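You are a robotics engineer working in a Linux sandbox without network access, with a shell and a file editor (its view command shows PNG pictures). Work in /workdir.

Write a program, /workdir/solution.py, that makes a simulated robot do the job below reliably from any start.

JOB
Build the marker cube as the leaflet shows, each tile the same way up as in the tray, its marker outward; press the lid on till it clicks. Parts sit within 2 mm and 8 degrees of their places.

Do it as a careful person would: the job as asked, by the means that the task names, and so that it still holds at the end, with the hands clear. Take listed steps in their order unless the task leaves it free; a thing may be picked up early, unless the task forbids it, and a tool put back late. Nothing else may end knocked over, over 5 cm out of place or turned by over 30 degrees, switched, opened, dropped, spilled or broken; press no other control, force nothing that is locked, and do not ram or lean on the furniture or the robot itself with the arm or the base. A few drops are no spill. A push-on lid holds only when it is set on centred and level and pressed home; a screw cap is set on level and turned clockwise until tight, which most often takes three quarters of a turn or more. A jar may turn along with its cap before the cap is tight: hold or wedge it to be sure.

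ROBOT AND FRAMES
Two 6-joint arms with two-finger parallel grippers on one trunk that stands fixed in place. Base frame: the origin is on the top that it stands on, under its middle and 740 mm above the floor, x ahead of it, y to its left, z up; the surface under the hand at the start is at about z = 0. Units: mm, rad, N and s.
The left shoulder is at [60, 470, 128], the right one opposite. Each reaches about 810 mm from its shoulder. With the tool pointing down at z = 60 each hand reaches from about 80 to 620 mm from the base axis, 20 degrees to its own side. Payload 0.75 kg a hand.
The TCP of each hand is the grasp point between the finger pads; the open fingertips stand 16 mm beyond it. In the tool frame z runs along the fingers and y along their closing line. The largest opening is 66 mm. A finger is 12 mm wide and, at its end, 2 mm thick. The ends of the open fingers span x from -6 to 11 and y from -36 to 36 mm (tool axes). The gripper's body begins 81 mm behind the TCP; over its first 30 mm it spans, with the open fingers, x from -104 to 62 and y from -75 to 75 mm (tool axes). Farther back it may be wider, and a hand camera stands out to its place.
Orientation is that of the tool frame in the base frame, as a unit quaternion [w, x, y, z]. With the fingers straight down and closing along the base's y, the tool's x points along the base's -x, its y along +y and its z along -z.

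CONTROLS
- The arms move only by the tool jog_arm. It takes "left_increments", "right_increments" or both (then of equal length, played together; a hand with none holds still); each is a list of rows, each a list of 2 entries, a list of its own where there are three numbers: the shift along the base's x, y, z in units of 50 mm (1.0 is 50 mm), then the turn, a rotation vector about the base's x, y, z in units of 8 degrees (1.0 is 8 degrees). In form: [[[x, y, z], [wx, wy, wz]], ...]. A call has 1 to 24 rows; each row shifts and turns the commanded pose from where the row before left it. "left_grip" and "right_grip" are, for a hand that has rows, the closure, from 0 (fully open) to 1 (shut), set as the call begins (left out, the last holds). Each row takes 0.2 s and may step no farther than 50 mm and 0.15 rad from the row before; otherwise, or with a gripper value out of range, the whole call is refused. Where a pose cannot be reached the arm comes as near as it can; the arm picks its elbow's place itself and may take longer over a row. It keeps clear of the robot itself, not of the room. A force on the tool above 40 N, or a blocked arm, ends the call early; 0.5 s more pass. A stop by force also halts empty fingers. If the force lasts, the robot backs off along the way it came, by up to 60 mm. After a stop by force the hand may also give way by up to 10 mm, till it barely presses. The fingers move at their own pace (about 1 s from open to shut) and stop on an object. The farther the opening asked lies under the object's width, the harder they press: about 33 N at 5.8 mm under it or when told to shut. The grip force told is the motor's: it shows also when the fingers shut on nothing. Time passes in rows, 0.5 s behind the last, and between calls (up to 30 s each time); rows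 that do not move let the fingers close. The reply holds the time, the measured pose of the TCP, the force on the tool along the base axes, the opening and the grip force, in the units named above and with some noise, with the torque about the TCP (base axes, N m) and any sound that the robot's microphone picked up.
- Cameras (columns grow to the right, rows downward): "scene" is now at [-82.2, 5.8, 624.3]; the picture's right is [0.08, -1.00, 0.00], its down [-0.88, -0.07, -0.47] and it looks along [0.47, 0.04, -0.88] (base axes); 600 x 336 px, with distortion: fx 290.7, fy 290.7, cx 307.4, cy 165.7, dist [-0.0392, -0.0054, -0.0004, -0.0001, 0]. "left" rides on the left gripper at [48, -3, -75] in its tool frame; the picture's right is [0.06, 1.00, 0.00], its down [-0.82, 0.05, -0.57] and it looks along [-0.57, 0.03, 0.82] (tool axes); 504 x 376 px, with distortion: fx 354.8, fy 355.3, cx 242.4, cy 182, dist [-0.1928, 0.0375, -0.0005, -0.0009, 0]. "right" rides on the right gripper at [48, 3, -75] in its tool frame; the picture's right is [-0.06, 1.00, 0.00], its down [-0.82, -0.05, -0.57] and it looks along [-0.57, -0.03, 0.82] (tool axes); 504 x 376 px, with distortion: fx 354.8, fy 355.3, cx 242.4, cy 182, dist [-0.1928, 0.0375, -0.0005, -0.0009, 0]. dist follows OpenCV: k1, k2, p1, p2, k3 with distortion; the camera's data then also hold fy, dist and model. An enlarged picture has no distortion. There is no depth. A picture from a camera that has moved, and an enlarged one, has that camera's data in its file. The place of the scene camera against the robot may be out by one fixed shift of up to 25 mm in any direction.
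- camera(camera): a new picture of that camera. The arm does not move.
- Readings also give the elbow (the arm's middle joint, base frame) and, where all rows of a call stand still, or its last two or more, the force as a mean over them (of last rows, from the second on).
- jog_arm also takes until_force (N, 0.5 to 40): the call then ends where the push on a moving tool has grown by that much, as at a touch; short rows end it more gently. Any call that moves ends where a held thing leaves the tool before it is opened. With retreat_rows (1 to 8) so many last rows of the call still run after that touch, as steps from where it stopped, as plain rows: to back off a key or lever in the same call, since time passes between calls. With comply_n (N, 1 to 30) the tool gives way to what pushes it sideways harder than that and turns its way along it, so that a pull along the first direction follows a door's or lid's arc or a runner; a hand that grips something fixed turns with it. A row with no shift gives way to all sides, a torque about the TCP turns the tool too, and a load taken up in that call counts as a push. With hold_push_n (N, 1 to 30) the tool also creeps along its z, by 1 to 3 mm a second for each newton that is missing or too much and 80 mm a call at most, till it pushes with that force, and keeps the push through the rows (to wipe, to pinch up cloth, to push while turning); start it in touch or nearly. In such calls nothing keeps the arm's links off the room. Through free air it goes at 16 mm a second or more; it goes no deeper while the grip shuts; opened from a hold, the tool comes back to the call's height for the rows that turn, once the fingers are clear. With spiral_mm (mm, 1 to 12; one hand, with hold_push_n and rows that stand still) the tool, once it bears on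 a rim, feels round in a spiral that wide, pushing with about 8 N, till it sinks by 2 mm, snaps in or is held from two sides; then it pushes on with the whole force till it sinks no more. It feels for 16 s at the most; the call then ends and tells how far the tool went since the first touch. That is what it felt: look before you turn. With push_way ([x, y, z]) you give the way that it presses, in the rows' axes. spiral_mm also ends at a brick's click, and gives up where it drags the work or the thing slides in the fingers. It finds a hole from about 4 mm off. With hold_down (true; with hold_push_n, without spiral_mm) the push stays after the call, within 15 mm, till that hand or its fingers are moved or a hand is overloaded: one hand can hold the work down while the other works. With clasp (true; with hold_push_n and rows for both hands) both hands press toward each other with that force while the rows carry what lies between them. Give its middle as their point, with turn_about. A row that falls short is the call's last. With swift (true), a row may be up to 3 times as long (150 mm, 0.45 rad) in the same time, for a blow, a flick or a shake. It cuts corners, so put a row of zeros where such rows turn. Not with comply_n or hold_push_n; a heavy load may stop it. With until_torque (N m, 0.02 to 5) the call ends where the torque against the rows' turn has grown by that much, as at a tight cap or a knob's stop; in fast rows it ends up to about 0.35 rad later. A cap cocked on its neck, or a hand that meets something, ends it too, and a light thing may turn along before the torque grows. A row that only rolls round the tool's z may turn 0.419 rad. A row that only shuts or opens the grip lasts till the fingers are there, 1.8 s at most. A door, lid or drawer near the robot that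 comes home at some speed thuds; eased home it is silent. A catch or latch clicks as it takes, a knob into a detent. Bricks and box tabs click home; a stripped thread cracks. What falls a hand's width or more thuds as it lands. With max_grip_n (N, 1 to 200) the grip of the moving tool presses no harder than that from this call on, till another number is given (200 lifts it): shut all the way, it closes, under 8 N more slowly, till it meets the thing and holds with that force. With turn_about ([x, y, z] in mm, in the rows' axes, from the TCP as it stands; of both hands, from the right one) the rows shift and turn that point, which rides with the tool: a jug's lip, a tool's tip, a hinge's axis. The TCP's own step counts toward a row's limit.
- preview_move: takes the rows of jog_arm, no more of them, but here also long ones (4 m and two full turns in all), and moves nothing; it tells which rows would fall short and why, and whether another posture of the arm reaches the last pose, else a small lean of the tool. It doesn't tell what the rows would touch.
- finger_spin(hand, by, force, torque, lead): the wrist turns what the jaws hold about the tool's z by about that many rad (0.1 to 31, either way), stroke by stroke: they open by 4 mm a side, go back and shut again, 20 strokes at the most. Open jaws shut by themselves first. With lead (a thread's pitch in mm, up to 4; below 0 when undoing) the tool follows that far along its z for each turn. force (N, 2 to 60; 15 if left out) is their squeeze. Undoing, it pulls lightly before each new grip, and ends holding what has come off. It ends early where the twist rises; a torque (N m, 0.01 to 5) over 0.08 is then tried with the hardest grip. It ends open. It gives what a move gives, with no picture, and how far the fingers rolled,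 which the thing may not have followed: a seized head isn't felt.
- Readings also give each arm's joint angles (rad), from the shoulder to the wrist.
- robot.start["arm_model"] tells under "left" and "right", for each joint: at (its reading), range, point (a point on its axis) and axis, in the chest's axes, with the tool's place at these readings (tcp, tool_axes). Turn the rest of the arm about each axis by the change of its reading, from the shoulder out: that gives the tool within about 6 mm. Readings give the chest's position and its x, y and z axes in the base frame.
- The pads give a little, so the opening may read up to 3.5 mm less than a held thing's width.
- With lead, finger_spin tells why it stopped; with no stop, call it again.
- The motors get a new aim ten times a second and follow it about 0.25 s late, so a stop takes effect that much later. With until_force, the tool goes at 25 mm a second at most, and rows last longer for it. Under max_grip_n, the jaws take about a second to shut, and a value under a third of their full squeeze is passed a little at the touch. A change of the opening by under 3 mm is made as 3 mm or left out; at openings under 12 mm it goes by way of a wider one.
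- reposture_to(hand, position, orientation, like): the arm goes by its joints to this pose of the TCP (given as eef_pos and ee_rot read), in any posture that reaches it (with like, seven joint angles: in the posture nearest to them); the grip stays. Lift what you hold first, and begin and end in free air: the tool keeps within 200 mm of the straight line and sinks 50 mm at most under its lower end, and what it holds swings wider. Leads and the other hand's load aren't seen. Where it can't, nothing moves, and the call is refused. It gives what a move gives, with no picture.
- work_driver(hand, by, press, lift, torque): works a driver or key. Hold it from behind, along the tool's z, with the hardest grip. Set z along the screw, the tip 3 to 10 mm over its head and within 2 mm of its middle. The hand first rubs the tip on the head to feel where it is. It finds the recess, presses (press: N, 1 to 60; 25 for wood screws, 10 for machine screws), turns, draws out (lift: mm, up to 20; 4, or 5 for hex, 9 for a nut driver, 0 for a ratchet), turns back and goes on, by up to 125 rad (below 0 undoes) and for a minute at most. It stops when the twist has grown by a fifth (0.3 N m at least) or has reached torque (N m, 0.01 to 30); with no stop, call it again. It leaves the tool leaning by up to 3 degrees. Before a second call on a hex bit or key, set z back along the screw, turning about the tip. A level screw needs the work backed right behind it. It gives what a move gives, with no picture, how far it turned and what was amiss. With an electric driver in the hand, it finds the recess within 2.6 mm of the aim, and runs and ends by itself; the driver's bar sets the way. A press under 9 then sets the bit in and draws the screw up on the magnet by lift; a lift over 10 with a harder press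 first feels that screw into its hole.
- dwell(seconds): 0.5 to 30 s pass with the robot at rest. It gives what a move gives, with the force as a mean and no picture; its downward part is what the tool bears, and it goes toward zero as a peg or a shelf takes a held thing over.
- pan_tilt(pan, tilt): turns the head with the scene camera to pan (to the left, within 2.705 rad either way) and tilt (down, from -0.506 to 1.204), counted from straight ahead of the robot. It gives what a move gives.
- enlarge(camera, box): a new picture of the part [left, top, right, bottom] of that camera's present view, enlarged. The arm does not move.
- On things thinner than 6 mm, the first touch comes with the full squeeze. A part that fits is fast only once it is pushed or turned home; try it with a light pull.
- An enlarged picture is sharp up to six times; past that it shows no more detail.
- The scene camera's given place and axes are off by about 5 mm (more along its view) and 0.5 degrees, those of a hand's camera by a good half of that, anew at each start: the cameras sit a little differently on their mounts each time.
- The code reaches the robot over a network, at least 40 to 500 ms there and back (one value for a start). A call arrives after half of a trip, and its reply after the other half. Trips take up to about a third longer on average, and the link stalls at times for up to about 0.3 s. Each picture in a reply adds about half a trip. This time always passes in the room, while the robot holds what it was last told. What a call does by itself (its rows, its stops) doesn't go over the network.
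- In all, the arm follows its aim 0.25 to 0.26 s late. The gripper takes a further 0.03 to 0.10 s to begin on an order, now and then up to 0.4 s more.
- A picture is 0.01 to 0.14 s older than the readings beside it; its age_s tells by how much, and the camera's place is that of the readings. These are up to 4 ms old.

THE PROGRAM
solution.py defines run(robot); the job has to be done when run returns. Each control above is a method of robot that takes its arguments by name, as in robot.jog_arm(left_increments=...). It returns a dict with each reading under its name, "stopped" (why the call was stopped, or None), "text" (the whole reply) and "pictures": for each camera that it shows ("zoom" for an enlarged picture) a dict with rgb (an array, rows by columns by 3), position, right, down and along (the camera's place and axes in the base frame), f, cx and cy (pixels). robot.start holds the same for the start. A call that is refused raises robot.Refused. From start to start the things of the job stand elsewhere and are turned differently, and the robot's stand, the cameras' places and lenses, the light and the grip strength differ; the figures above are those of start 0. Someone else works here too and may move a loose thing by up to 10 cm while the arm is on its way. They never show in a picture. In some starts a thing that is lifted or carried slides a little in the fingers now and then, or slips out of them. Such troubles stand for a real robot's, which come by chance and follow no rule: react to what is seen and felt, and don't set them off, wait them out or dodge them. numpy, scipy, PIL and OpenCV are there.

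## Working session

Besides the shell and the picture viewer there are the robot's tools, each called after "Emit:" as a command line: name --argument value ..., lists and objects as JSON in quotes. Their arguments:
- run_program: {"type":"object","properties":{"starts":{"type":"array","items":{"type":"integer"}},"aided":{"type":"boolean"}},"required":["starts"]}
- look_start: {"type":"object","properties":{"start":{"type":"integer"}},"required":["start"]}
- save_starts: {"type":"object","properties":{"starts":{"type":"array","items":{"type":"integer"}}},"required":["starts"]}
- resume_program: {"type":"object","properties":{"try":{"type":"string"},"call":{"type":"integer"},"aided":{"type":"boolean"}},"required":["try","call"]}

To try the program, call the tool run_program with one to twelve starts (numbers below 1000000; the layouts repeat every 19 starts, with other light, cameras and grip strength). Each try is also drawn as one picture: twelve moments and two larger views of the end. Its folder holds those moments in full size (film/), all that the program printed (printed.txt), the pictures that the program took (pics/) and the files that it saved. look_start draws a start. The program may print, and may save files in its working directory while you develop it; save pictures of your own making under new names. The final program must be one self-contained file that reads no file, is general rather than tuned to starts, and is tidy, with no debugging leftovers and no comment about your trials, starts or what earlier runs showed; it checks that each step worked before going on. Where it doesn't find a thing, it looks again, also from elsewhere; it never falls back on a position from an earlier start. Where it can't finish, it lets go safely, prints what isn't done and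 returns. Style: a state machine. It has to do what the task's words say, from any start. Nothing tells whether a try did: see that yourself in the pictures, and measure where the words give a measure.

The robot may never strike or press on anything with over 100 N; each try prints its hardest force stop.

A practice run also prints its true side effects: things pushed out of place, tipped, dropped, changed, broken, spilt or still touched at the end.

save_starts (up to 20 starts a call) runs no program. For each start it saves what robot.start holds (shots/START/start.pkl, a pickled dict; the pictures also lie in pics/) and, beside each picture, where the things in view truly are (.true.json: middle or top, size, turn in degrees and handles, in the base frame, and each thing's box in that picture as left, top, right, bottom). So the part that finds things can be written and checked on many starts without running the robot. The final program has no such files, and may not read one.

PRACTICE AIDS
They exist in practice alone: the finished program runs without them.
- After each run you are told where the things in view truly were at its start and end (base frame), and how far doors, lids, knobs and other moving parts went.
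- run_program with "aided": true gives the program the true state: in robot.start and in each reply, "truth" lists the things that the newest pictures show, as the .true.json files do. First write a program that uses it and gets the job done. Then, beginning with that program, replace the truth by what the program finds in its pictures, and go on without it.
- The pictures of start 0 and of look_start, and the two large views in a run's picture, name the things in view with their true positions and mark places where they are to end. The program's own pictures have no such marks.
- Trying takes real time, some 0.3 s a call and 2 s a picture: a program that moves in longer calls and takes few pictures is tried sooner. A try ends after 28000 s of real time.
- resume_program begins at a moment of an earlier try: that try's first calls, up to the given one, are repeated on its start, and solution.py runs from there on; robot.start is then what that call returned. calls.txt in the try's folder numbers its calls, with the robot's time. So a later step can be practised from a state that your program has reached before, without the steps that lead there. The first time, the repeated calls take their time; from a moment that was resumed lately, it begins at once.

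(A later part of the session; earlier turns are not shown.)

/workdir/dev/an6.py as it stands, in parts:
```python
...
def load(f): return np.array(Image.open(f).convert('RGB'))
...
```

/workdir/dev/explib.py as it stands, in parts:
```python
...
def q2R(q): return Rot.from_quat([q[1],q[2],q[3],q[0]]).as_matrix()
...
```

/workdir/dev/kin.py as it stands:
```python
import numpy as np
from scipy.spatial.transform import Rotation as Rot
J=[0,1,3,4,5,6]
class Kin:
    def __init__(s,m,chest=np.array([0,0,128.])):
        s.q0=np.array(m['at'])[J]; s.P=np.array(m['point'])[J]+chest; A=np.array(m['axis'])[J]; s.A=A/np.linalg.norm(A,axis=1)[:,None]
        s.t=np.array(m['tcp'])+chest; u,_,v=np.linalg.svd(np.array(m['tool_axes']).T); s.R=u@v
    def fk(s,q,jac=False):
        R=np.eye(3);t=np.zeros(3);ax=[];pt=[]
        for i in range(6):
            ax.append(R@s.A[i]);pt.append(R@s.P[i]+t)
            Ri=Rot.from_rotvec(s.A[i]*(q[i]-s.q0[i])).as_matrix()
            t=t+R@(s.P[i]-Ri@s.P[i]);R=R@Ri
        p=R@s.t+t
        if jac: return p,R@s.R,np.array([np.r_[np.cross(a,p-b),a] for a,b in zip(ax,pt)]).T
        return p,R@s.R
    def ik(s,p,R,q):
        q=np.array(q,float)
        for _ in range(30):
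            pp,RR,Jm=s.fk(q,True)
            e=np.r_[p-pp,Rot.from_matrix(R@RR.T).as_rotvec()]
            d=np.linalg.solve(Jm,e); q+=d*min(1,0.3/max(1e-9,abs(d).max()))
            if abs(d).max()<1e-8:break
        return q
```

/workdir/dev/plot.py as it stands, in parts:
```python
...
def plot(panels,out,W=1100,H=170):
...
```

```bash
cd /workdir; cat dev/vis0.py; cat dev/mont.py; cat dev/plot.py
```

```text
import numpy as np, cv2
from scipy.spatial.transform import Rotation
from scipy.ndimage import map_coordinates

def pose(R=None,p=(0,0,0)):
    T=np.eye(4); T[:3,3]=p
    if R is not None: T[:3,:3]=R
    return T
def inv(T): return pose(T[:3,:3].T,-T[:3,:3].T@T[:3,3])
def apply(T,P): return np.asarray(P,float)@T[:3,:3].T+T[:3,3]
def rot(v): return Rotation.from_rotvec(v).as_matrix()
def rotvec(R): return Rotation.from_matrix(R).as_rotvec()
def rot_z(d): return rot([0,0,np.radians(d)])

class View:
    def __init__(s,pic):
        s.rgb=pic['rgb']; s.h,s.w=s.rgb.shape[:2]
        u,_,v=np.linalg.svd(np.array([pic['right'],pic['down'],pic['along']],float).T)
        s.T=pose(u@v,pic['position']); s.f=np.array([pic['f'],pic.get('fy',pic['f'])],float); s.c=np.array([pic['cx'],pic['cy']],float)
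        s.dist=np.array(pic.get('dist',np.zeros(5)),float)
        s._g={}
    def project(s,P):
        Q=(np.asarray(P,float)-s.T[:3,3])@s.T[:3,:3]
        xy=Q[...,:2]/np.maximum(Q[...,2:],1e-3)
        if s.dist.any():
            k1,k2,p1,p2,_=s.dist; x,y=xy[...,0],xy[...,1]; r2=np.minimum(x*x+y*y,2.0); k=1+k1*r2+k2*r2*r2
            xy=np.stack([x*k+2*p1*x*y+p2*(r2+2*x*x),y*k+p1*(r2+2*y*y)+2*p2*x*y],-1)
        return xy*s.f+s.c
    def ray(s,uv):
        uv=np.asarray(uv,float).reshape(-1,1,2)
        K=np.array([[s.f[0],0,s.c[0]],[0,s.f[1],s.c[1]],[0,0,1]])
        xy=cv2.undistortPointsIter(uv,K,s.dist,None,None,(3,30,1e-8)).reshape(-1,2)
        return np.c_[xy,np.ones(len(xy))]@s.T[:3,:3].T
    def at_height(s,uv,z):
        d=s.ray(uv); return s.T[:3,3]+d*((z-s.T[2,3])/d[:,2:])
    def grad(s,sigma):
        if sigma not in s._g:
            im=s.rgb.astype(np.float32)/16
            im=cv2.GaussianBlur(im,(0,0),sigma)
            s._g[sigma]=np.dstack([cv2.Sobel(im,-1,1,0,ksize=1),cv2.Sobel(im,-1,0,1,ksize=1)])*(sigma*1.25)
        return s._g[sigma]

def hidden_by_boxes(P,eye,boxes,margin=0.15):
    d=eye-P; d=np.where(abs(d)<1e-9,1e-9,d)
    a=(boxes[None,:,0]+margin-P[:,None])/d[:,None]; b=(boxes[None,:,1]-margin-P[:,None])/d[:,None]
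    t0=np.minimum(a,b).max(2); t1=np.maximum(a,b).min(2)
    return ((t1>np.maximum(t0,0))&(t0<1)).any(1)

def line_samples(segs,step):
    P=[];D=[]
    for a,b in segs:
        a=np.array(a,float);b=np.array(b,float);L=np.linalg.norm(b-a);n=max(1,int(round(L/step)))
        t=(np.arange(n)+0.5)/n
        P.append(a+t[:,None]*(b-a));D.append(np.tile((b-a)/L,(n,1)))
    return np.vstack(P),np.vstack(D)
def circle_samples(r,z,n):
    a=np.arange(n)*2*np.pi/n
    return np.c_[r*np.cos(a),r*np.sin(a),np.full(n,z)],np.c_[-np.sin(a),np.cos(a),np.zeros(n)]

def frame_model(lip=17.2,root=20.2,s_in=21.7,s_out=26.5,base=6.,H=50.,pin_r=2.1,pin_z=42.):
    top=[(28,28),(lip,28),(lip,s_out),(root,s_out),(root,s_in),(lip,s_in),(lip,lip),(s_in,lip),(s_in,root),(s_out,root),(s_out,lip),(28,lip)]
    P=[];D=[];boxes=[[(-28,-28,0),(28,28,base)],[(-3,-3,0),(3,3,pin_z-1)]]
    a=line_samples([((*top[i],H),(*top[(i+1)%12],H)) for i in range(12)],1.6)
    b=line_samples([((*top[i],base+2),(*top[i],H-2)) for i in (0,1,5,6,7,11)],5)
    c=line_samples([((-26,28,0),(26,28,0)),((-16,28,base),(16,28,base))],3)
    for k in range(4):
        R=rot_z(90*k)
        for p,d in (a,b,c): P.append(p@R.T);D.append(d@R.T)
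        for lo,hi in [((root,root),(28,28)),((lip,s_out),(28,28)),((s_out,lip),(28,28)),((lip,lip),(s_in,s_in))]:
            c2=np.array([(*lo,0),(*hi,H)])@R.T; boxes.append([c2.min(0),c2.max(0)])
    P=np.vstack(P);D=np.vstack(D);boxes=np.array(boxes,float)
    def samples(eye):
        ok=~hidden_by_boxes(P,eye,boxes,0.03)
        return P[ok],D[ok]
    return samples

def image_samples(view,model,T,mask=None):
    P,D=model(apply(inv(T),view.T[:3,3]))
    uv=view.project(apply(T,P)); t=view.project(apply(T,P+0.1*D))-uv
    L=np.linalg.norm(t,axis=1); n=np.c_[-t[:,1],t[:,0]]/np.maximum(L,1e-9)[:,None]
    scale=view.f[0]/np.linalg.norm(apply(T,P)-view.T[:3,3],axis=1)
    ok=(uv>2).all(1)&(uv<[view.w-3,view.h-3]).all(1)&(L>0.02*scale)
    if mask is not None:
        ij=np.clip(uv,0,[view.w-1,view.h-1]).astype(int); ok&=~mask[ij[:,1],ij[:,0]]
    return P[ok],uv[ok],n[ok]

def edge_profile(view,uv,n,reach,sigma):
    s=np.arange(-reach,reach+0.01,0.5)
    xy=(uv[:,None]+s[None,:,None]*n[:,None]).astype(np.float32)
    G=view.grad(sigma)
    gx=cv2.remap(G[...,:3],xy[...,0],xy[...,1],cv2.INTER_CUBIC);gy=cv2.remap(G[...,3:],xy[...,0],xy[...,1],cv2.INTER_CUBIC)
    along=np.linalg.norm(gx*n[:,None,0:1]+gy*n[:,None,1:2],axis=2)
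    across=np.linalg.norm(-gx*n[:,None,1:2]+gy*n[:,None,0:1],axis=2)
    return s,along,across

def find_edges(view,uv,n,reach,sigma,floor=0.35):
    s,g,x=edge_profile(view,uv,n,reach,sigma)
    peak=(g[:,1:-1]>=g[:,:-2])&(g[:,1:-1]>g[:,2:])&(g[:,1:-1]>floor)&(g[:,1:-1]>1.5*x[:,1:-1])
    score=np.where(peak,np.minimum(g[:,1:-1],2.0)*np.exp(-0.5*(s[1:-1]/(0.6*reach))**2),0)
    k=score.argmax(1)+1; i=np.arange(len(k))
    a,b,c=g[i,k-1],g[i,k],g[i,k+1]
    off=s[k]+0.25*(a-c)/np.minimum(a-2*b+c,-1e-9)
    return np.where(score.max(1)>0,off,0),np.where(score.max(1)>0,np.minimum(b,2.0)/2.0,0)

def nudge(T,x,centre): return T@pose(None,centre)@pose(rot(x[3:]),x[:3])@pose(None,-np.asarray(centre,float))

def fit(view,model,T0,sig,reaches=(10,6,4,3,2),mask=None,centre=(0,0,25),prior=None):
    T=T0.copy(); prior=T0 if prior is None else prior
    W0=np.diag(1/np.square(np.r_[sig[:3],np.radians(sig[3:])]))
    for reach in reaches:
        P,uv,n=image_samples(view,model,T,mask)
        if len(P)<10: return T,0,None
        off,w=find_edges(view,uv,n,reach,1.0 if reach<7 else 1.5)
        tgt=uv+off[:,None]*n
        for it in range(4):
            cur=view.project(apply(T,P)); r=((tgt-cur)*n).sum(1)
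            Jm=np.stack([((view.project(apply(nudge(T,e*1e-4,centre),P))-cur)*n).sum(1)*1e4 for e in np.eye(6)],1)
            c=max(0.5,reach*0.5/(1+it))
            ww=w/(1+(r/c)**2)**2/max(c,0.7)**2
            E=pose(None,-np.asarray(centre,float))@inv(T)@prior@pose(None,centre); e0=np.r_[E[:3,3],rotvec(E[:3,:3])]
            Hs=Jm.T@(Jm*ww[:,None])+W0
            T=nudge(T,np.linalg.solve(Hs,Jm.T@(ww*r)+W0@e0),centre)
    return T,float(((w>0)&(abs(r)<1.0)).mean()),dict(P=P,uv=cur,n=n,r=r,w=w,cov=np.linalg.inv(Hs))

def search(view,model,poses,reach,mask=None,sigma=2.0,centre=(0,0,25)):
    G=view.grad(sigma); K=12
    maps=[]
    for k in range(K):
        c,s=np.cos(np.pi*k/K),np.sin(np.pi*k/K)
        a=np.linalg.norm(G[...,:3]*c+G[...,3:]*s,axis=2); b=np.linalg.norm(-G[...,:3]*s+G[...,3:]*c,axis=2)
        m=np.tanh(np.maximum(a-b,0)/1.2)
        if mask is not None: m[mask]=0.15
        maps.append(np.pad(m,2*reach,constant_values=0.15)[::1])
    best=(-1,None)
    for T in poses:
        P,D=model(apply(inv(T),view.T[:3,3]))
        uv=view.project(apply(T,P)); t=view.project(apply(T,P+0.1*D))-uv
        k=np.round(np.arctan2(t[:,0],-t[:,1])/np.pi*K).astype(int)%K
        ok=(uv>-reach).all(1)&(uv<[view.w+reach-1,view.h+reach-1]).all(1)
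        acc=np.full((reach+1,reach+1),0.15*(~ok).sum(),np.float32)
        for (u,v),kk in zip(np.round(uv[ok]).astype(int)+reach,k[ok]):
            acc+=maps[kk][v:v+2*reach+1:2,u:u+2*reach+1:2]
        acc/=len(P)
        j,i=np.unravel_index(acc.argmax(),acc.shape)
        if acc[j,i]>best[0]:
            c=apply(T,centre); eye=view.T[:3,3]
            d0=view.ray(view.project(c))[0]; d1=view.ray(view.project(c)+[2*i-reach,2*j-reach])[0]
            d0/=np.linalg.norm(d0);d1/=np.linalg.norm(d1)
            best=(float(acc[j,i]),pose(None,eye)@pose(rot(np.cross(d0,d1)))@pose(None,-eye)@T)
    return best

def draw(view,info,scale=2):
    im=cv2.resize(view.rgb,None,fx=scale,fy=scale,interpolation=cv2.INTER_CUBIC)
    for u,r,w in zip(info['uv'],info['r'],info['w']):
        c=(0,255,0) if w>0 and abs(r)<1 else (255,0,0) if w>0 else (0,0,255)
        cv2.circle(im,tuple(((u+0.5)*scale*16-8).astype(int)),20,c,-1,cv2.LINE_AA,4)
    return im
def tile_up(ims,out,cols=3):
    from PIL import Image
    w=max(i.shape[1] for i in ims);h=max(i.shape[0] for i in ims)
    M=Image.new('RGB',(w*cols,h*((len(ims)+cols-1)//cols)))
    for i,im in enumerate(ims): M.paste(Image.fromarray(im),(w*(i%cols),h*(i//cols)))
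    M.save(out)
import sys
from PIL import Image, ImageDraw
def mont(files,out,cols=3,scale=1.0):
    ims=[Image.open(f).convert('RGB') for f in files]
    ims=[im.resize((int(im.width*scale),int(im.height*scale)),Image.LANCZOS) if scale!=1 else im for im in ims]
    w=max(i.width for i in ims);h=max(i.height for i in ims)
    rows=(len(ims)+cols-1)//cols
    M=Image.new('RGB',(w*cols,h*rows))
    d=ImageDraw.Draw(M)
    for i,im in enumerate(ims):
        M.paste(im,(w*(i%cols),h*(i//cols)))
        d.text((w*(i%cols)+3,h*(i//cols)+3),'/'.join(files[i].split('/')[-3::2]),fill=(255,255,0))
    M.save(out)
if __name__=='__main__':
    mont(sys.argv[4:],sys.argv[1],int(sys.argv[2]),float(sys.argv[3]))
import numpy as np,cv2
def plot(panels,out,W=1100,H=170):
    im=np.full((H*len(panels),W,3),255,np.uint8)
    cols=[(200,0,0),(0,0,220),(0,150,0),(0,150,200),(150,0,150),(80,80,80)]
    for k,P in enumerate(panels):
        P=[(np.arange(len(p)),np.array(p)) if not isinstance(p,tuple) else p for p in P]
        lo=min(np.nanmin(p[1]) for p in P);hi=max(np.nanmax(p[1]) for p in P)+1e-9
        x0=min(min(p[0]) for p in P);x1=max(max(p[0]) for p in P)
        f=lambda x,y:np.c_[60+(np.array(x)-x0)/(x1-x0)*(W-70),k*H+H-8-(np.array(y)-lo)/(hi-lo)*(H-16)].astype(np.int32)
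        if lo<0<hi: cv2.polylines(im,[f([x0,x1],[0,0])],False,(200,200,200))
        for c,p in zip(cols,P):
            pts=f(*p);cv2.polylines(im,[pts],False,c,1,cv2.LINE_AA)
            for a in pts: cv2.circle(im,tuple(map(int,a)),2,c,-1)
        cv2.putText(im,'%.1f'%hi,(2,k*H+15),0,0.45,(0,0,0));cv2.putText(im,'%.1f'%lo,(2,k*H+H-5),0,0.45,(0,0,0));cv2.line(im,(0,k*H),(W,k*H),(0,0,0))
    cv2.imwrite(out,im)
```

View /workdir/start0/pics/000_scene.png

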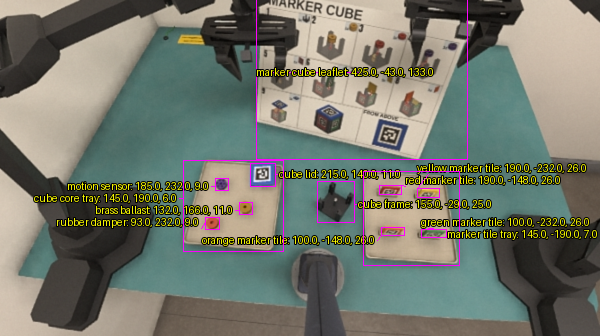

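```bash
cd /workdir; ls runs/003_start0/pics runs/006_start3 runs/006_start3/pics shots/0 shots/0/pics; cat shots/0/pics/*scene*.true.json | head -120; cat dev/e3.py
```

```text
runs/003_start0/pics:
000_left.json
000_left.png
000_right.json
000_right.png
000_scene.json
000_scene.png
003_scene.json
003_scene.png
004_zoom.json
004_zoom.png
005_zoom.json
005_zoom.png
006_zoom.json
006_zoom.png
007_zoom.json
007_zoom.png
008_zoom.json
008_zoom.png
009_zoom.json
009_zoom.png
010_zoom.json
010_zoom.png
011_zoom.json
011_zoom.png
012_zoom.json
012_zoom.png
014_zoom.json
014_zoom.png
016_scene.json
016_scene.png
017_zoom.json
017_zoom.png
018_zoom.json
018_zoom.png
019_zoom.json
019_zoom.png
020_zoom.json
020_zoom.png
021_zoom.json
021_zoom.png
022_zoom.json
022_zoom.png
023_zoom.json
023_zoom.png

runs/006_start3:
calls.txt
film
film.png
log.pkl
pics
printed.txt
solution.py

runs/006_start3/pics:
000_left.json
000_left.png
000_right.json
000_right.png
000_scene.json
000_scene.png
005_left.json
005_left.png
006_zoom.json
006_zoom.png
008_left.json
008_left.png
009_zoom.json
009_zoom.png
011_left.json
011_left.png
012_zoom.json
012_zoom.png
015_left.json
015_left.png
016_zoom.json
016_zoom.png
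018_right.json
018_right.png
019_zoom.json
019_zoom.png
021_right.json
021_right.png
022_zoom.json
022_zoom.png
025_right.json
025_right.png
026_zoom.json
026_zoom.png
030_right.json
030_right.png
031_zoom.json
031_zoom.png
033_right.json
033_right.png
034_zoom.json
034_zoom.png
040_right.json
040_right.png
042_right.json
042_right.png
045_right.json
045_right.png
047_right.json
047_right.png
049_right.json
049_right.png
052_right.json
052_right.png
055_left.json
055_left.png
058_left.json
058_left.png
060_left.json
060_left.png
063_left.json
063_left.png
065_left.json
065_left.png
068_left.json
068_left.png
073_scene.json
073_scene.png
074_zoom.json
074_zoom.png
075_zoom.json
075_zoom.png

shots/0:
pics
start.pkl

shots/0/pics:
000_left.json
000_left.png
000_left.true.json
000_right.json
000_right.png
000_right.true.json
000_scene.json
000_scene.png
000_scene.true.json
{"time_s": 0.0, "things": [{"name": "cube frame", "centre": [155.0, -29.0, 25.0], "size": [56.0, 56.0, 50.0], "yaw": -120.0, "tilt": 0, "foot_top_z": [0.0, 50.0], "box": [317, 181, 354, 222]}, {"name": "brass ballast", "centre": [132.0, 166.0, 11.0], "size": [26.0, 26.0, 14.0], "yaw": -132.0, "tilt": 0, "foot_top_z": [4.0, 18.0], "box": [239, 202, 252, 214]}, {"name": "rubber damper", "centre": [93.0, 232.0, 9.0], "size": [26.0, 26.0, 9.0], "yaw": -90.0, "tilt": 0, "foot_top_z": [4.0, 13.0], "box": [205, 217, 219, 229]}, {"name": "motion sensor", "centre": [185.0, 232.0, 9.0], "size": [26.0, 26.0, 10.0], "yaw": -90.0, "tilt": 0, "foot_top_z": [4.0, 14.0], "box": [215, 178, 228, 190]}, {"name": "red marker tile", "centre": [190.0, -148.0, 26.0], "size": [39.0, 4.0, 44.0], "yaw": -90.0, "tilt": 0, "foot_top_z": [4.0, 48.0], "box": [379, 185, 401, 194]}, {"name": "green marker tile", "centre": [100.0, -232.0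, 26.0], "size": [39.0, 4.0, 44.0], "yaw": -90.0, "tilt": 0, "foot_top_z": [4.0, 48.0], "box": [421, 229, 446, 237]}, {"name": "yellow marker tile", "centre": [190.0, -232.0, 26.0], "size": [39.0, 4.0, 44.0], "yaw": -90.0, "tilt": 0, "foot_top_z": [4.0, 48.0], "box": [417, 188, 439, 197]}, {"name": "orange marker tile", "centre": [100.0, -148.0, 26.0], "size": [39.0, 4.0, 44.0], "yaw": -90.0, "tilt": 0, "foot_top_z": [4.0, 48.0], "box": [381, 227, 404, 235]}, {"name": "cube lid", "centre": [215.0, 140.0, 11.0], "size": [56.0, 56.0, 13.0], "yaw": -172.0, "tilt": 1, "foot_top_z": [4.0, 18.0], "box": [250, 163, 275, 186]}, {"name": "marker cube leaflet", "centre": [425.0, -43.0, 133.0], "size": [420.0, 193.0, 265.0], "yaw": -102.0, "tilt": 0, "foot_top_z": [0.0, 265.0], "box": [256, -9, 467, 159]}, {"name": "cube core tray", "centre": [145.0, 190.0, 6.0], "size": [190.0, 200.0, 12.0], "yaw": -90.0, "tilt": 0, "foot_top_z": [0.0, 12.0], "box": [183, 160, 283, 251]}, {"name": "marker tile tray", "centre": [145.0, -190.0, 7.0], "size": [190.0, 200.0, 14.0], "yaw": -90.0, "tilt": 0, "foot_top_z": [0.0, 14.0], "box": [363, 171, 459, 265]}]}def look(e,h,c,yaw,tilt,dist):
    R=Rz(yaw)@Ry(tilt)@DOWN
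    tcp=np.array(c)-(R@np.array([-0.57,0,0.82]))*dist-R@np.array([48,0,-75])
    e.go(h,tcp,R,hold=2)
def run(robot):
    e=Ex(robot)
    try:
        T=lambda n:np.array(truth(robot.start,n)['centre'])
        e.go('left',[170,200,200],DOWN); e.go('right',[170,-200,200],DOWN)
        h='left'
        for n in ['ballast','damper','sensor','lid']:
            look(e,h,T(n),0,0,150)
            e.cam(h,n); e.zoom(h,[150,110,340,250] if n!='lid' else [120,90,370,275],n)
        h='right'
        for yaw in (0,40,90,-90,140):
            look(e,h,T('red m'),yaw,0,150)
            e.cam(h,'tile'); e.zoom(h,[130,100,360,270],'tile')
        e.go(h,[150,-200,200],DOWN)
        e.go('left',[150,200,120],DOWN)
        e.go(h,[170,-340,130],Rz(30)@DOWN)
        for g in (0,0.3,0.6,0.9,1,0):
            e.go(h,grip=g,hold=6); e.cam(h,'finger')
        e.go('left',[170,340,130],Rz(-30)@DOWN)
        for g in (0,0.3,0.6,0.9,1,0):
            e.go('left',grip=g,hold=6); e.cam('left','finger')
        e.call('pan_tilt',pan=0,tilt=1.0)
        e.go('left',[150,100,250],Rx(-80)@DOWN)
        e.go('right',[150,-160,250],Rx(80)@Rz(90)@DOWN)
        p=e.cam('scene')
        for c in ([150,130,250],[150,-190,250]):
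            c=proj(p,c); e.zoom('scene',[c[0]-90,c[1]-50,c[0]+90,c[1]+50])
    finally:
        e.save()
```

```bash
cd /workdir; python dev/mont.py dev/a.png 3 0.8 runs/003_start0/pics/00[4-9]_zoom.png runs/003_start0/pics/01[0124]_zoom.png runs/003_start0/pics/01[78]_zoom.png; python dev/mont.py dev/b.png 4 0.75 runs/006_start3/pics/0{06,09,12,16,19,22,26,31,34}_zoom.png runs/006_start3/pics/0{40,47,49}_right.png
```

```text
(no output)
```

View /workdir/dev/a.png

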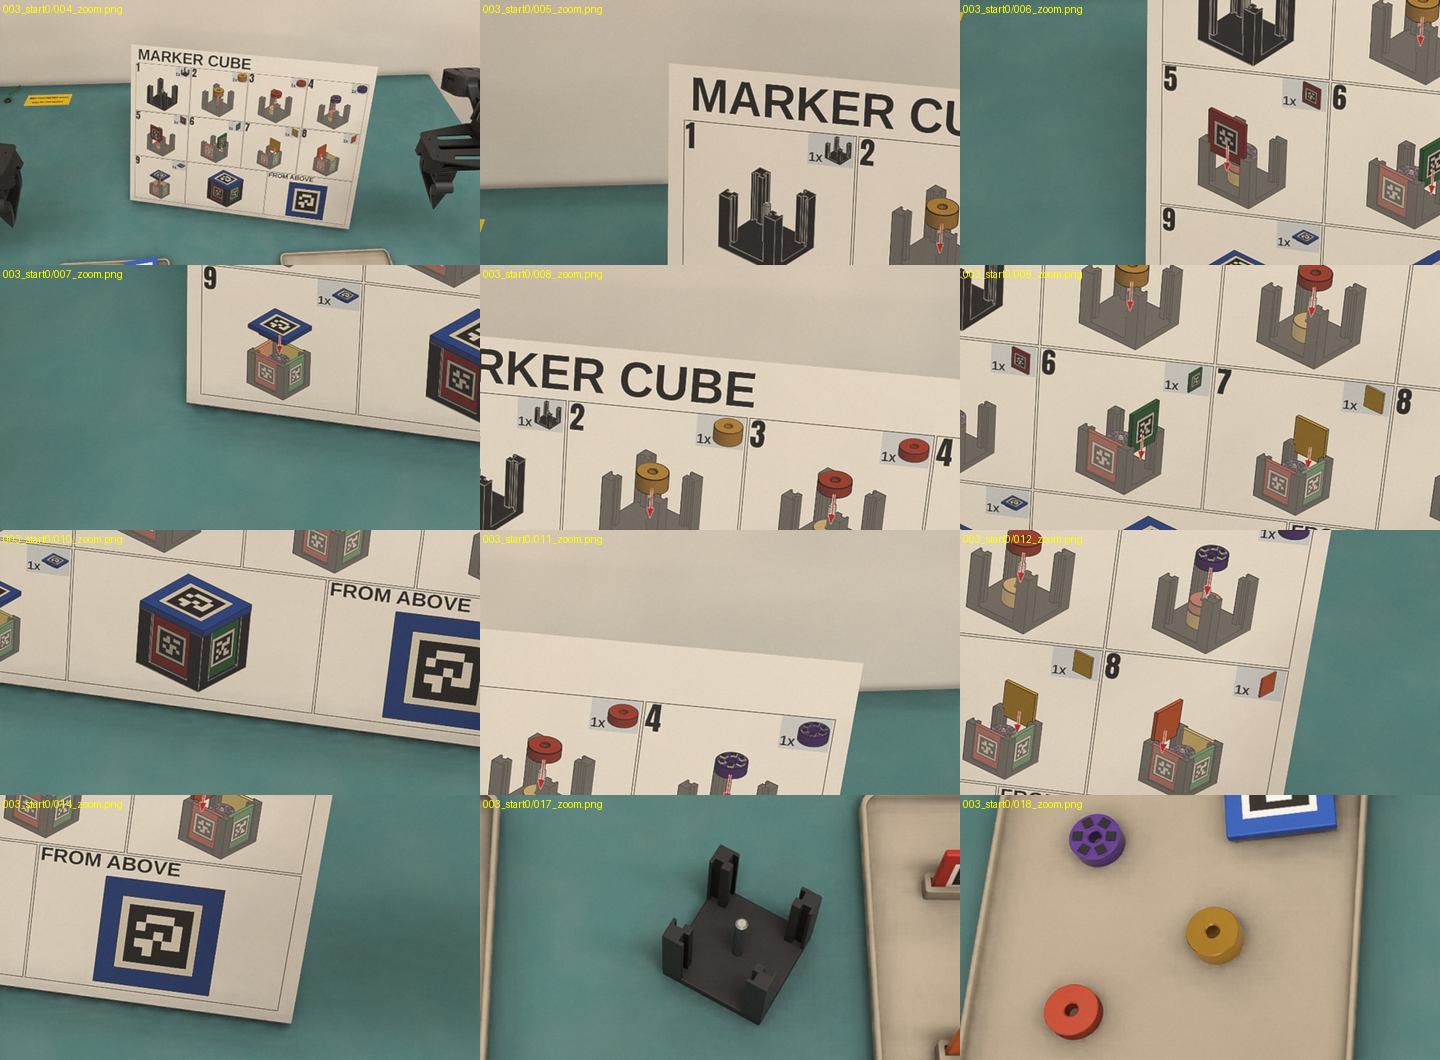

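View /workdir/dev/b.png

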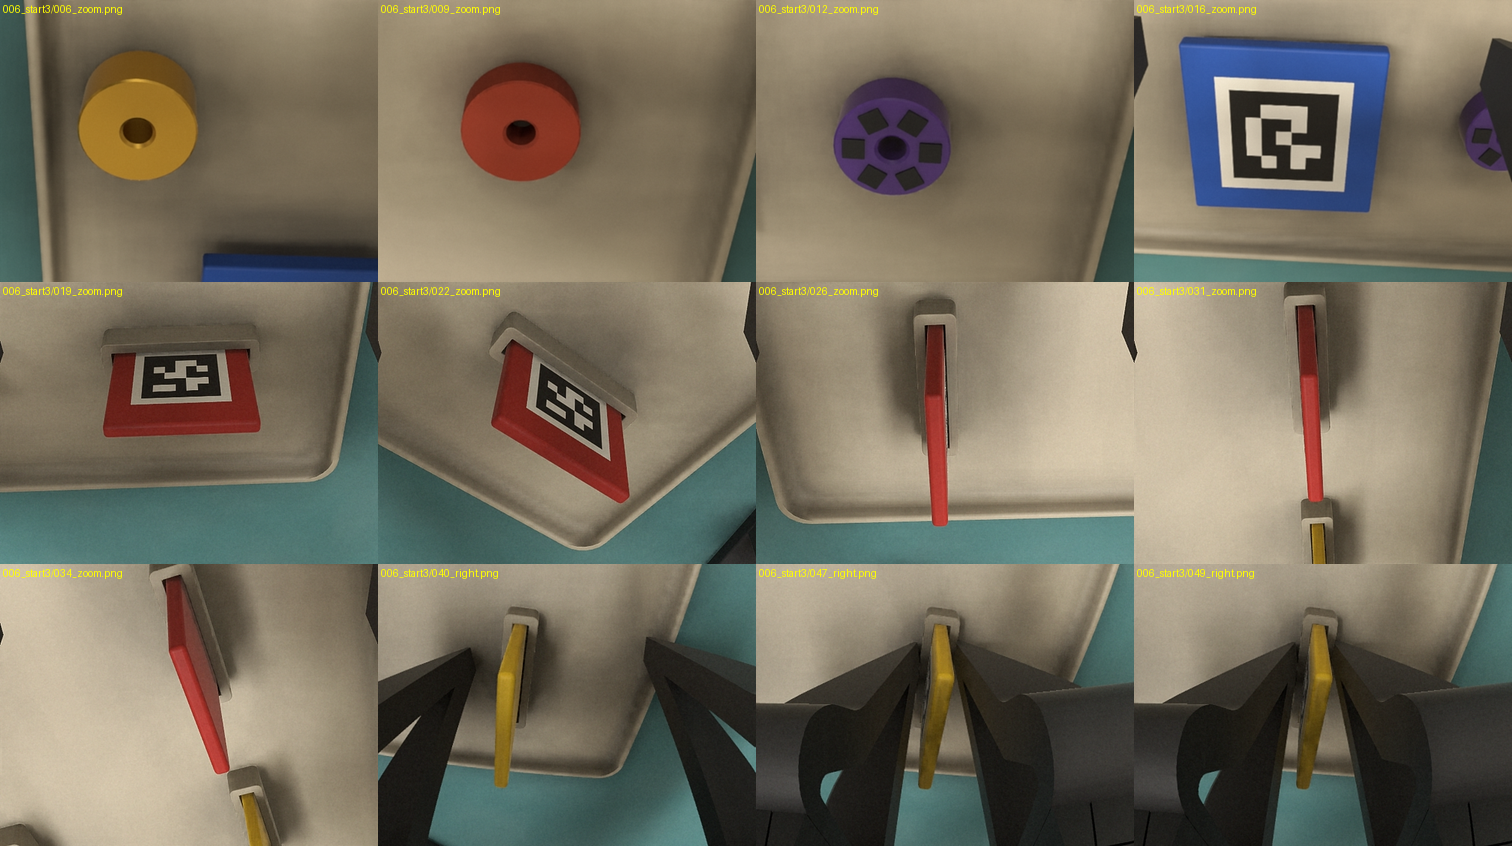

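```bash
cd /workdir; python dev/mont.py dev/a.png 4 0.7 $(for i in $(seq 0 18); do echo shots/$i/pics/000_scene.png; done); python - <<'E'
import json
for i in range(19):
    t=json.load(open(f'/workdir/shots/{i}/pics/000_scene.true.json'))['things']
    d={a['name']:a for a in t}
    def f(n):
        a=d.get(n)
        return '%4d %4d %3d y%4d t%d'%(*a['centre'],a['yaw'],a['tilt']) if a else '-'
    print(i,'F',f('cube frame'),'| B',f('brass ballast'),'| L',f('cube lid'),'| core',f('cube core tray'),'| tile',f('marker tile tray'),'| leaf',f('marker cube leaflet'), [n for n in d if 'marker' not in n and 'cube' not in n and n not in('brass ballast','rubber damper','motion sensor')])
E
```

```text
0 F  155  -29  25 y-120 t0 | B  132  166  11 y-132 t0 | L  215  140  11 y-172 t1 | core  145  190   6 y -90 t0 | tile  145 -190   7 y -90 t0 | leaf  425  -43 133 y-102 t0 []
1 F  154  -27  25 y -72 t0 | B   63  128  11 y -56 t0 | L  149  134  11 y  60 t1 | core   95  190   6 y -90 t0 | tile   95 -190   7 y -90 t0 | leaf  415  -56 133 y -96 t0 []
2 F  164  -20  25 y-120 t0 | B  134  162  11 y-152 t0 | L  107   73   9 y -90 t7 | core  145  190   6 y -90 t0 | tile  145 -190   7 y -90 t0 | leaf  468   23 133 y -96 t0 []
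3 F  211  -24  25 y -75 t0 | B  121  119  11 y 102 t0 | L  188  165  11 y-179 t0 | core  145  190   6 y -90 t0 | tile  145 -190   7 y -90 t0 | leaf  454  -63 133 y -96 t0 []
4 F   95  -26  25 y -91 t0 | B   59  111  11 y -44 t0 | L  122  132  11 y  -7 t0 | core   95  190   6 y -90 t0 | tile   86 -190   7 y -88 t0 | leaf  360  -42 133 y -99 t0 []
5 F  175   78  25 y -86 t0 | B   98  102   7 y-155 t0 | L  207  197  11 y  45 t1 | core  145  240   6 y -90 t0 | tile  145 -140   7 y -90 t0 | leaf  420    1 133 y -92 t0 []
6 F  182   -6  25 y -86 t0 | B  110   25   7 y  11 t0 | L  164  152  11 y -56 t0 | core  145  190   6 y -90 t0 | tile  145 -195   7 y -87 t0 | leaf  399   50 133 y -97 t0 []
7 F  170  -27  25 y-113 t0 | B   67  157  11 y  95 t0 | L  185  152  11 y -90 t0 | core  145  190   6 y -90 t0 | tile  151 -197   7 y -88 t0 | leaf  416   40 133 y-100 t0 []
8 F  200   42  25 y -76 t0 | B   98   50   7 y -73 t0 | L   95  153  11 y -18 t0 | core  145  190   6 y -90 t0 | tile  145 -190   7 y -90 t0 | leaf  443   88 133 y -90 t0 []
9 F  145   28  25 y-117 t0 | B  133  190  11 y  99 t0 | L  205  194  11 y -19 t0 | core  145  240   6 y -90 t0 | tile  145 -140   7 y -90 t0 | leaf  454   64 133 y -70 t0 []
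10 F  192  -30  25 y-120 t0 | B   87   52   7 y  18 t0 | L  156  150  11 y 140 t0 | core  148  195   6 y -92 t0 | tile  164 -194   7 y -89 t0 | leaf  427    7 133 y -92 t0 []
11 F  211    3  25 y -75 t0 | B   90  -22   7 y  57 t0 | L  118  135  11 y  88 t0 | core  145  194   6 y -92 t0 | tile  160 -184   7 y -89 t0 | leaf  463   28 133 y -93 t0 []
12 F  185  -18  25 y -95 t0 | B  116   26   7 y -99 t0 | L  185  151  11 y -92 t0 | core  147  190   6 y -92 t0 | tile  145 -190   7 y -90 t0 | leaf  451   59 133 y -87 t0 []
13 F  200   39  25 y -90 t0 | B   87   44   7 y   4 t0 | L  191  150  11 y -91 t0 | core  151  189   6 y -91 t0 | tile  147 -183   7 y -89 t0 | leaf  395  -31 133 y -89 t0 []
14 F  101    8  25 y -78 t0 | B   64  156  11 y  67 t0 | L  155  148  11 y -89 t0 | core  114  185   6 y -89 t0 | tile  106 -193   7 y -88 t0 | leaf  418  -47 133 y -87 t0 []
15 F  213  -20  25 y -78 t0 | B   65  139  11 y -64 t0 | L  162  142  11 y  99 t0 | core  145  190   6 y -90 t0 | tile  152 -187   7 y -90 t0 | leaf  403    5 133 y -88 t0 []
16 F  204  -13  25 y -72 t0 | B  110   22   7 y  60 t0 | L  206  160  11 y -77 t0 | core  145  190   6 y -90 t0 | tile  145 -190   7 y -90 t0 | leaf  442    5 133 y-108 t0 []
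17 F  171   26  25 y -75 t0 | B   68  168  11 y  71 t0 | L  196  134  11 y -94 t0 | core  145  190   6 y -90 t0 | tile  145 -190   7 y -90 t0 | leaf  416   -3 133 y-104 t0 []
18 F  188   13  25 y -58 t0 | B  100   17   7 y  26 t0 | L   75  144  11 y  64 t0 | core  138  194   6 y -92 t0 | tile  152 -193   7 y -89 t0 | leaf  453  -55 133 y -79 t0 []
```

View /workdir/dev/a.png

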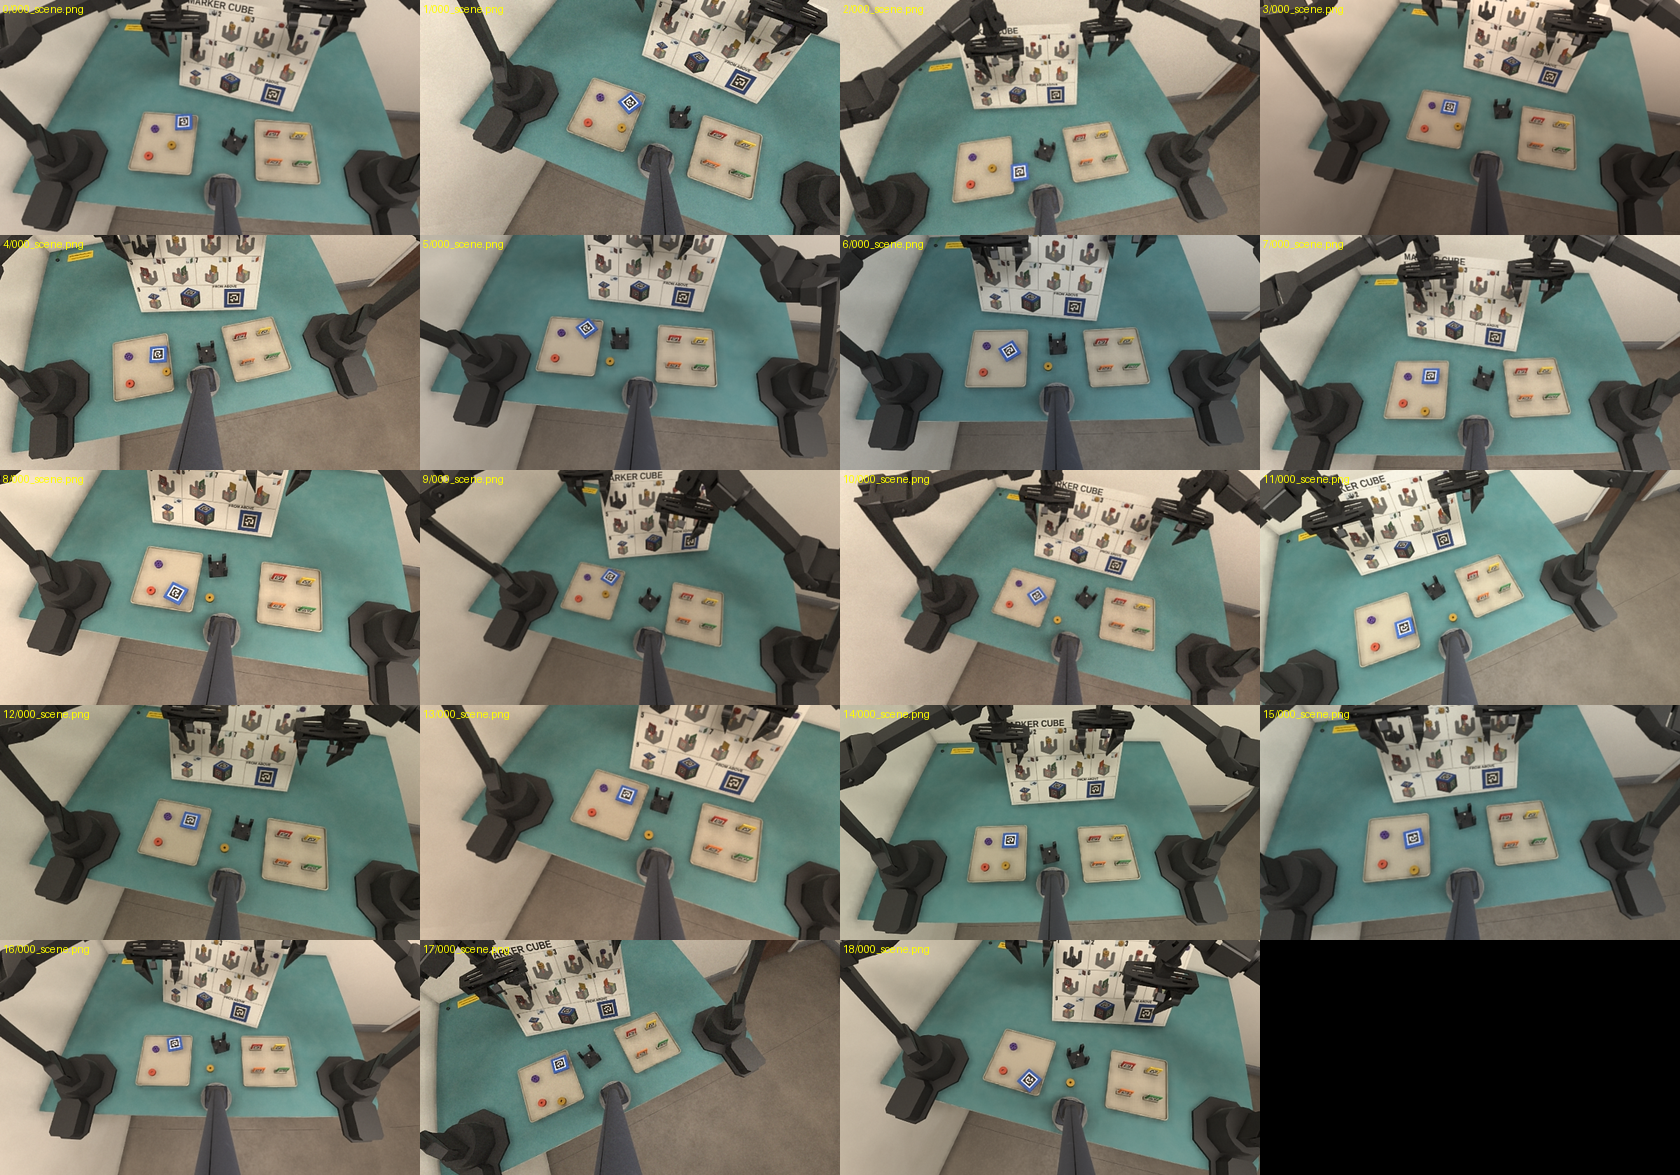

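```bash
cd /workdir; cat dev/e4.py; cat dev/an6.py; cat dev/an5.py | head -80; head -60 runs/007_start0/printed.txt; tail -5 runs/007_start0/calls.txt
```

```text
def run(robot):
    e=Ex(robot)
    try:
        e.go('left',[170,130,130]); e.go('right',[170,-130,130])
        K={h:Kin(robot.start['arm_model'][h]) for h in('left','right')}
        U={h:K[h].ik(*e.cmd[h],np.array(e.last[h+'_joint angles'])[J]) for h in K}
        def step(dq,hold=0):
            a={}
            for h in K:
                U[h]=U[h]+dq; p,R=K[h].fk(U[h]); p0,R0=e.cmd[h]
                a[h+'_increments']=[[list((p-p0)/50),list(np.degrees(Rot.from_matrix(R@R0.T).as_rotvec())/8)]]+[[[0,0,0],[0,0,0]]]*hold
                e.cmd[h]=[p,R]
            e.call('jog_arm',tag='step',**a); LOG[-1]['U']={h:U[h].copy() for h in U}
        v=np.array([1,2,-1.5,1,-1,1])*0.002
        for s in [1]*10+[0]*5+[-1]*15+[0]*5+[1]*15+[-15,0,0,0,15,0,0,0,-3,0,0,0,0,0]: step(v*s)
    finally:
        e.save()
import pickle,sys; sys.path.insert(0,'dev')
from vis0 import *
from PIL import Image
def load(f): return np.array(Image.open(f).convert('RGB'))
def rect(im,c,n=280):
    H=cv2.getPerspectiveTransform(np.float32(c),np.float32([[0,0],[n,0],[n,n],[0,n]]));return cv2.warpPerspective(im,H,(n,n),flags=cv2.INTER_CUBIC)
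P='runs/003_start0/pics/'
iso=load(P+'010_zoom.png');ab=load(P+'014_zoom.png')
# iso top face: left (174,91) far (236,55) right (315,95) near (250,128); red side = left-near edge
a=rect(iso,[(236,55),(315,95),(250,128),(174,91)])
b=rect(ab,[(133,101),(282,119),(261,252),(116,233)])
red=rect(iso,[(182,108),(240,143),(239,194),(180,162)])
gr=rect(iso,[(260,141),(305,113),(300,165),(257,193)])
ims=[a,b,red,gr]
for name,f in [('lid','runs/006_start3/pics/016_zoom.png'),('tile','runs/006_start3/pics/019_zoom.png'),('leaf',P+'014_zoom.png'),('t',P+'022_zoom.png'),('t',P+'023_zoom.png')]:
    im=load(f)
    for dn in('DICT_5X5_1000','DICT_APRILTAG_25h9','DICT_ARUCO_ORIGINAL'):
        c,ids,_=cv2.aruco.ArucoDetector(cv2.aruco.getPredefinedDictionary(getattr(cv2.aruco,dn))).detectMarkers(im)
        print(name,dn,ids,[x.round(0).tolist() for x in c])
ims.append(cv2.resize(iso[40:220,150:330],(280,280)))
l=load('runs/006_start3/pics/016_zoom.png');ims.append(rect(l,[(127,120),(273,126),(264,242),(132,236)]))
t=load('runs/006_start3/pics/019_zoom.png');ims.append(rect(t,[(298,150),(188,155),(191,98),(293,95)]))
tile_up(ims,'dev/a.png',4)
import pickle,sys,glob; sys.path.insert(0,'dev')
from kin import *
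from explib import q2R
from plot import plot
P=[[] for j in range(7)]
for f in sorted(glob.glob('runs/007*/log.pkl'))[:2]:
    L=[l for l in pickle.load(open(f,'rb')) if 'U' in l][:50]
    for h in('left','right'):
        K=Kin(pickle.load(open('shots/%s/start.pkl'%f.split('start')[1][0],'rb'))['arm_model'][h])
        Q=np.array([np.array(l['reply'][h+'_joint angles'])[J] for l in L])*1000
        E=[]
        for l in L:
            p,R=l['cmd'][h];e=np.array(l['reply'][h+'_eef_pos'])-p;r=p[:2]-[60,470*(1 if h=='left' else -1)];r/=np.linalg.norm(r)
            E.append([e[0]*r[1]-e[1]*r[0],e[:2]@r,e[2]])
        E=np.array(E)
        for j in range(3):P[j].append(E[:,j]-E[:,j].mean())
        for k,j in enumerate((0,3,4,5)):P[3+k].append(Q[:,j]-Q[0,j])
plot(P,'dev/a.png',H=150)
1  left cmd [170. 130. 130.] err [ 2.3  0.2 -3.8] rot [ 1.03  0.11 -0.  ] F [5.1, -15.1, 1.2] w 65.9 
2  right cmd [ 170. -130.  130.] err [ 0.4 -1.3  2.2] rot [-0.23 -0.23 -0.11] F [2.4, 5.3, 3.0] w 65.9 
62 71.1 s jog_arm
63 72.2 s jog_arm
64 73.3 s jog_arm
65 74.3 s jog_arm
66 75.4 s jog_arm
```

```bash
cd /workdir; cat > dev/an7.py <<'E'
import pickle,sys,glob; sys.path.insert(0,'dev')
from kin import *
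from explib import q2R
from plot import plot
P=[[] for j in range(6)]
for f in sorted(glob.glob('runs/007*/log.pkl'))[:2]:
    L=[l for l in pickle.load(open(f,'rb')) if 'U' in l]
    for h in('left','right'):
        K=Kin(pickle.load(open('shots/%s/start.pkl'%f.split('start')[1][0],'rb'))['arm_model'][h])
        Q=np.array([K.ik(np.array(l['reply'][h+'_eef_pos']),q2R(l['reply'][h+'_ee_rot']),np.array(l['reply'][h+'_joint angles'])[J]) for l in L])*1000
        Qr=np.array([np.array(l['reply'][h+'_joint angles'])[J] for l in L])*1000
        U=np.array([l['U'][h] for l in L])*1000
        for j in range(6):P[j].append(U[:,j]-Qr[:,j])
        print((Q-Qr).mean(0).round(1),(Q-Qr).std(0).round(1))
print(L[3]['reply']['text']); print(L[3]['reply']['left_ee_rot'],L[3]['reply']['left_joint angles'])
plot(P,'dev/a.png',H=150)
E
python dev/an7.py
```

```text
[ 0.2 -0.3  0.2 -0.1 -0.   0.1] [0.8 0.8 1.1 1.1 1.2 1.3]
[ 0.1 -0.2  0.2 -0.2 -0.   0.6] [0.8 0.9 1.1 0.9 1.1 1.4]
[ 0.1 -0.3  0.  -0.4 -0.1  0.7] [0.7 1.  1.1 1.  1.2 1. ]
[-0.2 -0.3  0.3  0.3 -0.5  0. ] [0.8 0.8 0.9 0.8 1.3 1. ]
clock: 7.7
left_eef_pos: [166.7, 128.1, 125.8]
left_ee_rot: [-0.004, 0.0, 1.0, 0.011]
left_wrist_force: [-1.6, 5.0, -4.6]
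left_moment: [0.1, -0.03, -0.04]
left_gripper_width: 66.0
left_gripper_force: 0.1
left_joint angles: [1.269, 0.065, 0.0, 1.838, 0.002, 1.26, 1.265]
left_elbow: [83.9, 395.0, 423.0]
right_eef_pos: [168.3, -126.6, 126.1]
right_ee_rot: [-0.002, -0.002, 1.0, -0.01]
right_wrist_force: [1.3, 2.9, 0.4]
right_moment: [-0.43, 0.08, 0.04]
right_gripper_width: 66.0
right_gripper_force: 0.0
right_joint angles: [1.267, 0.07, 0.0, 1.833, -0.002, 1.258, 1.264]
right_elbow: [83.9, -394.1, 423.0]
left joints allow a turn about the tool's z of: [4.189, -1.745]
right joints allow a turn about the tool's z of: [1.745, -4.189]
chest position: [-0.0, -0.1, 127.9]
chest axes: [[1.0, 0.0, 0.0], [0.0, 1.0, 0.0], [0.0, 0.0, 1.0]]
head pan, tilt: [0.351, 1.201]
[-0.004, 0.0, 1.0, 0.011] [1.269, 0.065, 0.0, 1.838, 0.002, 1.26, 1.265]
```

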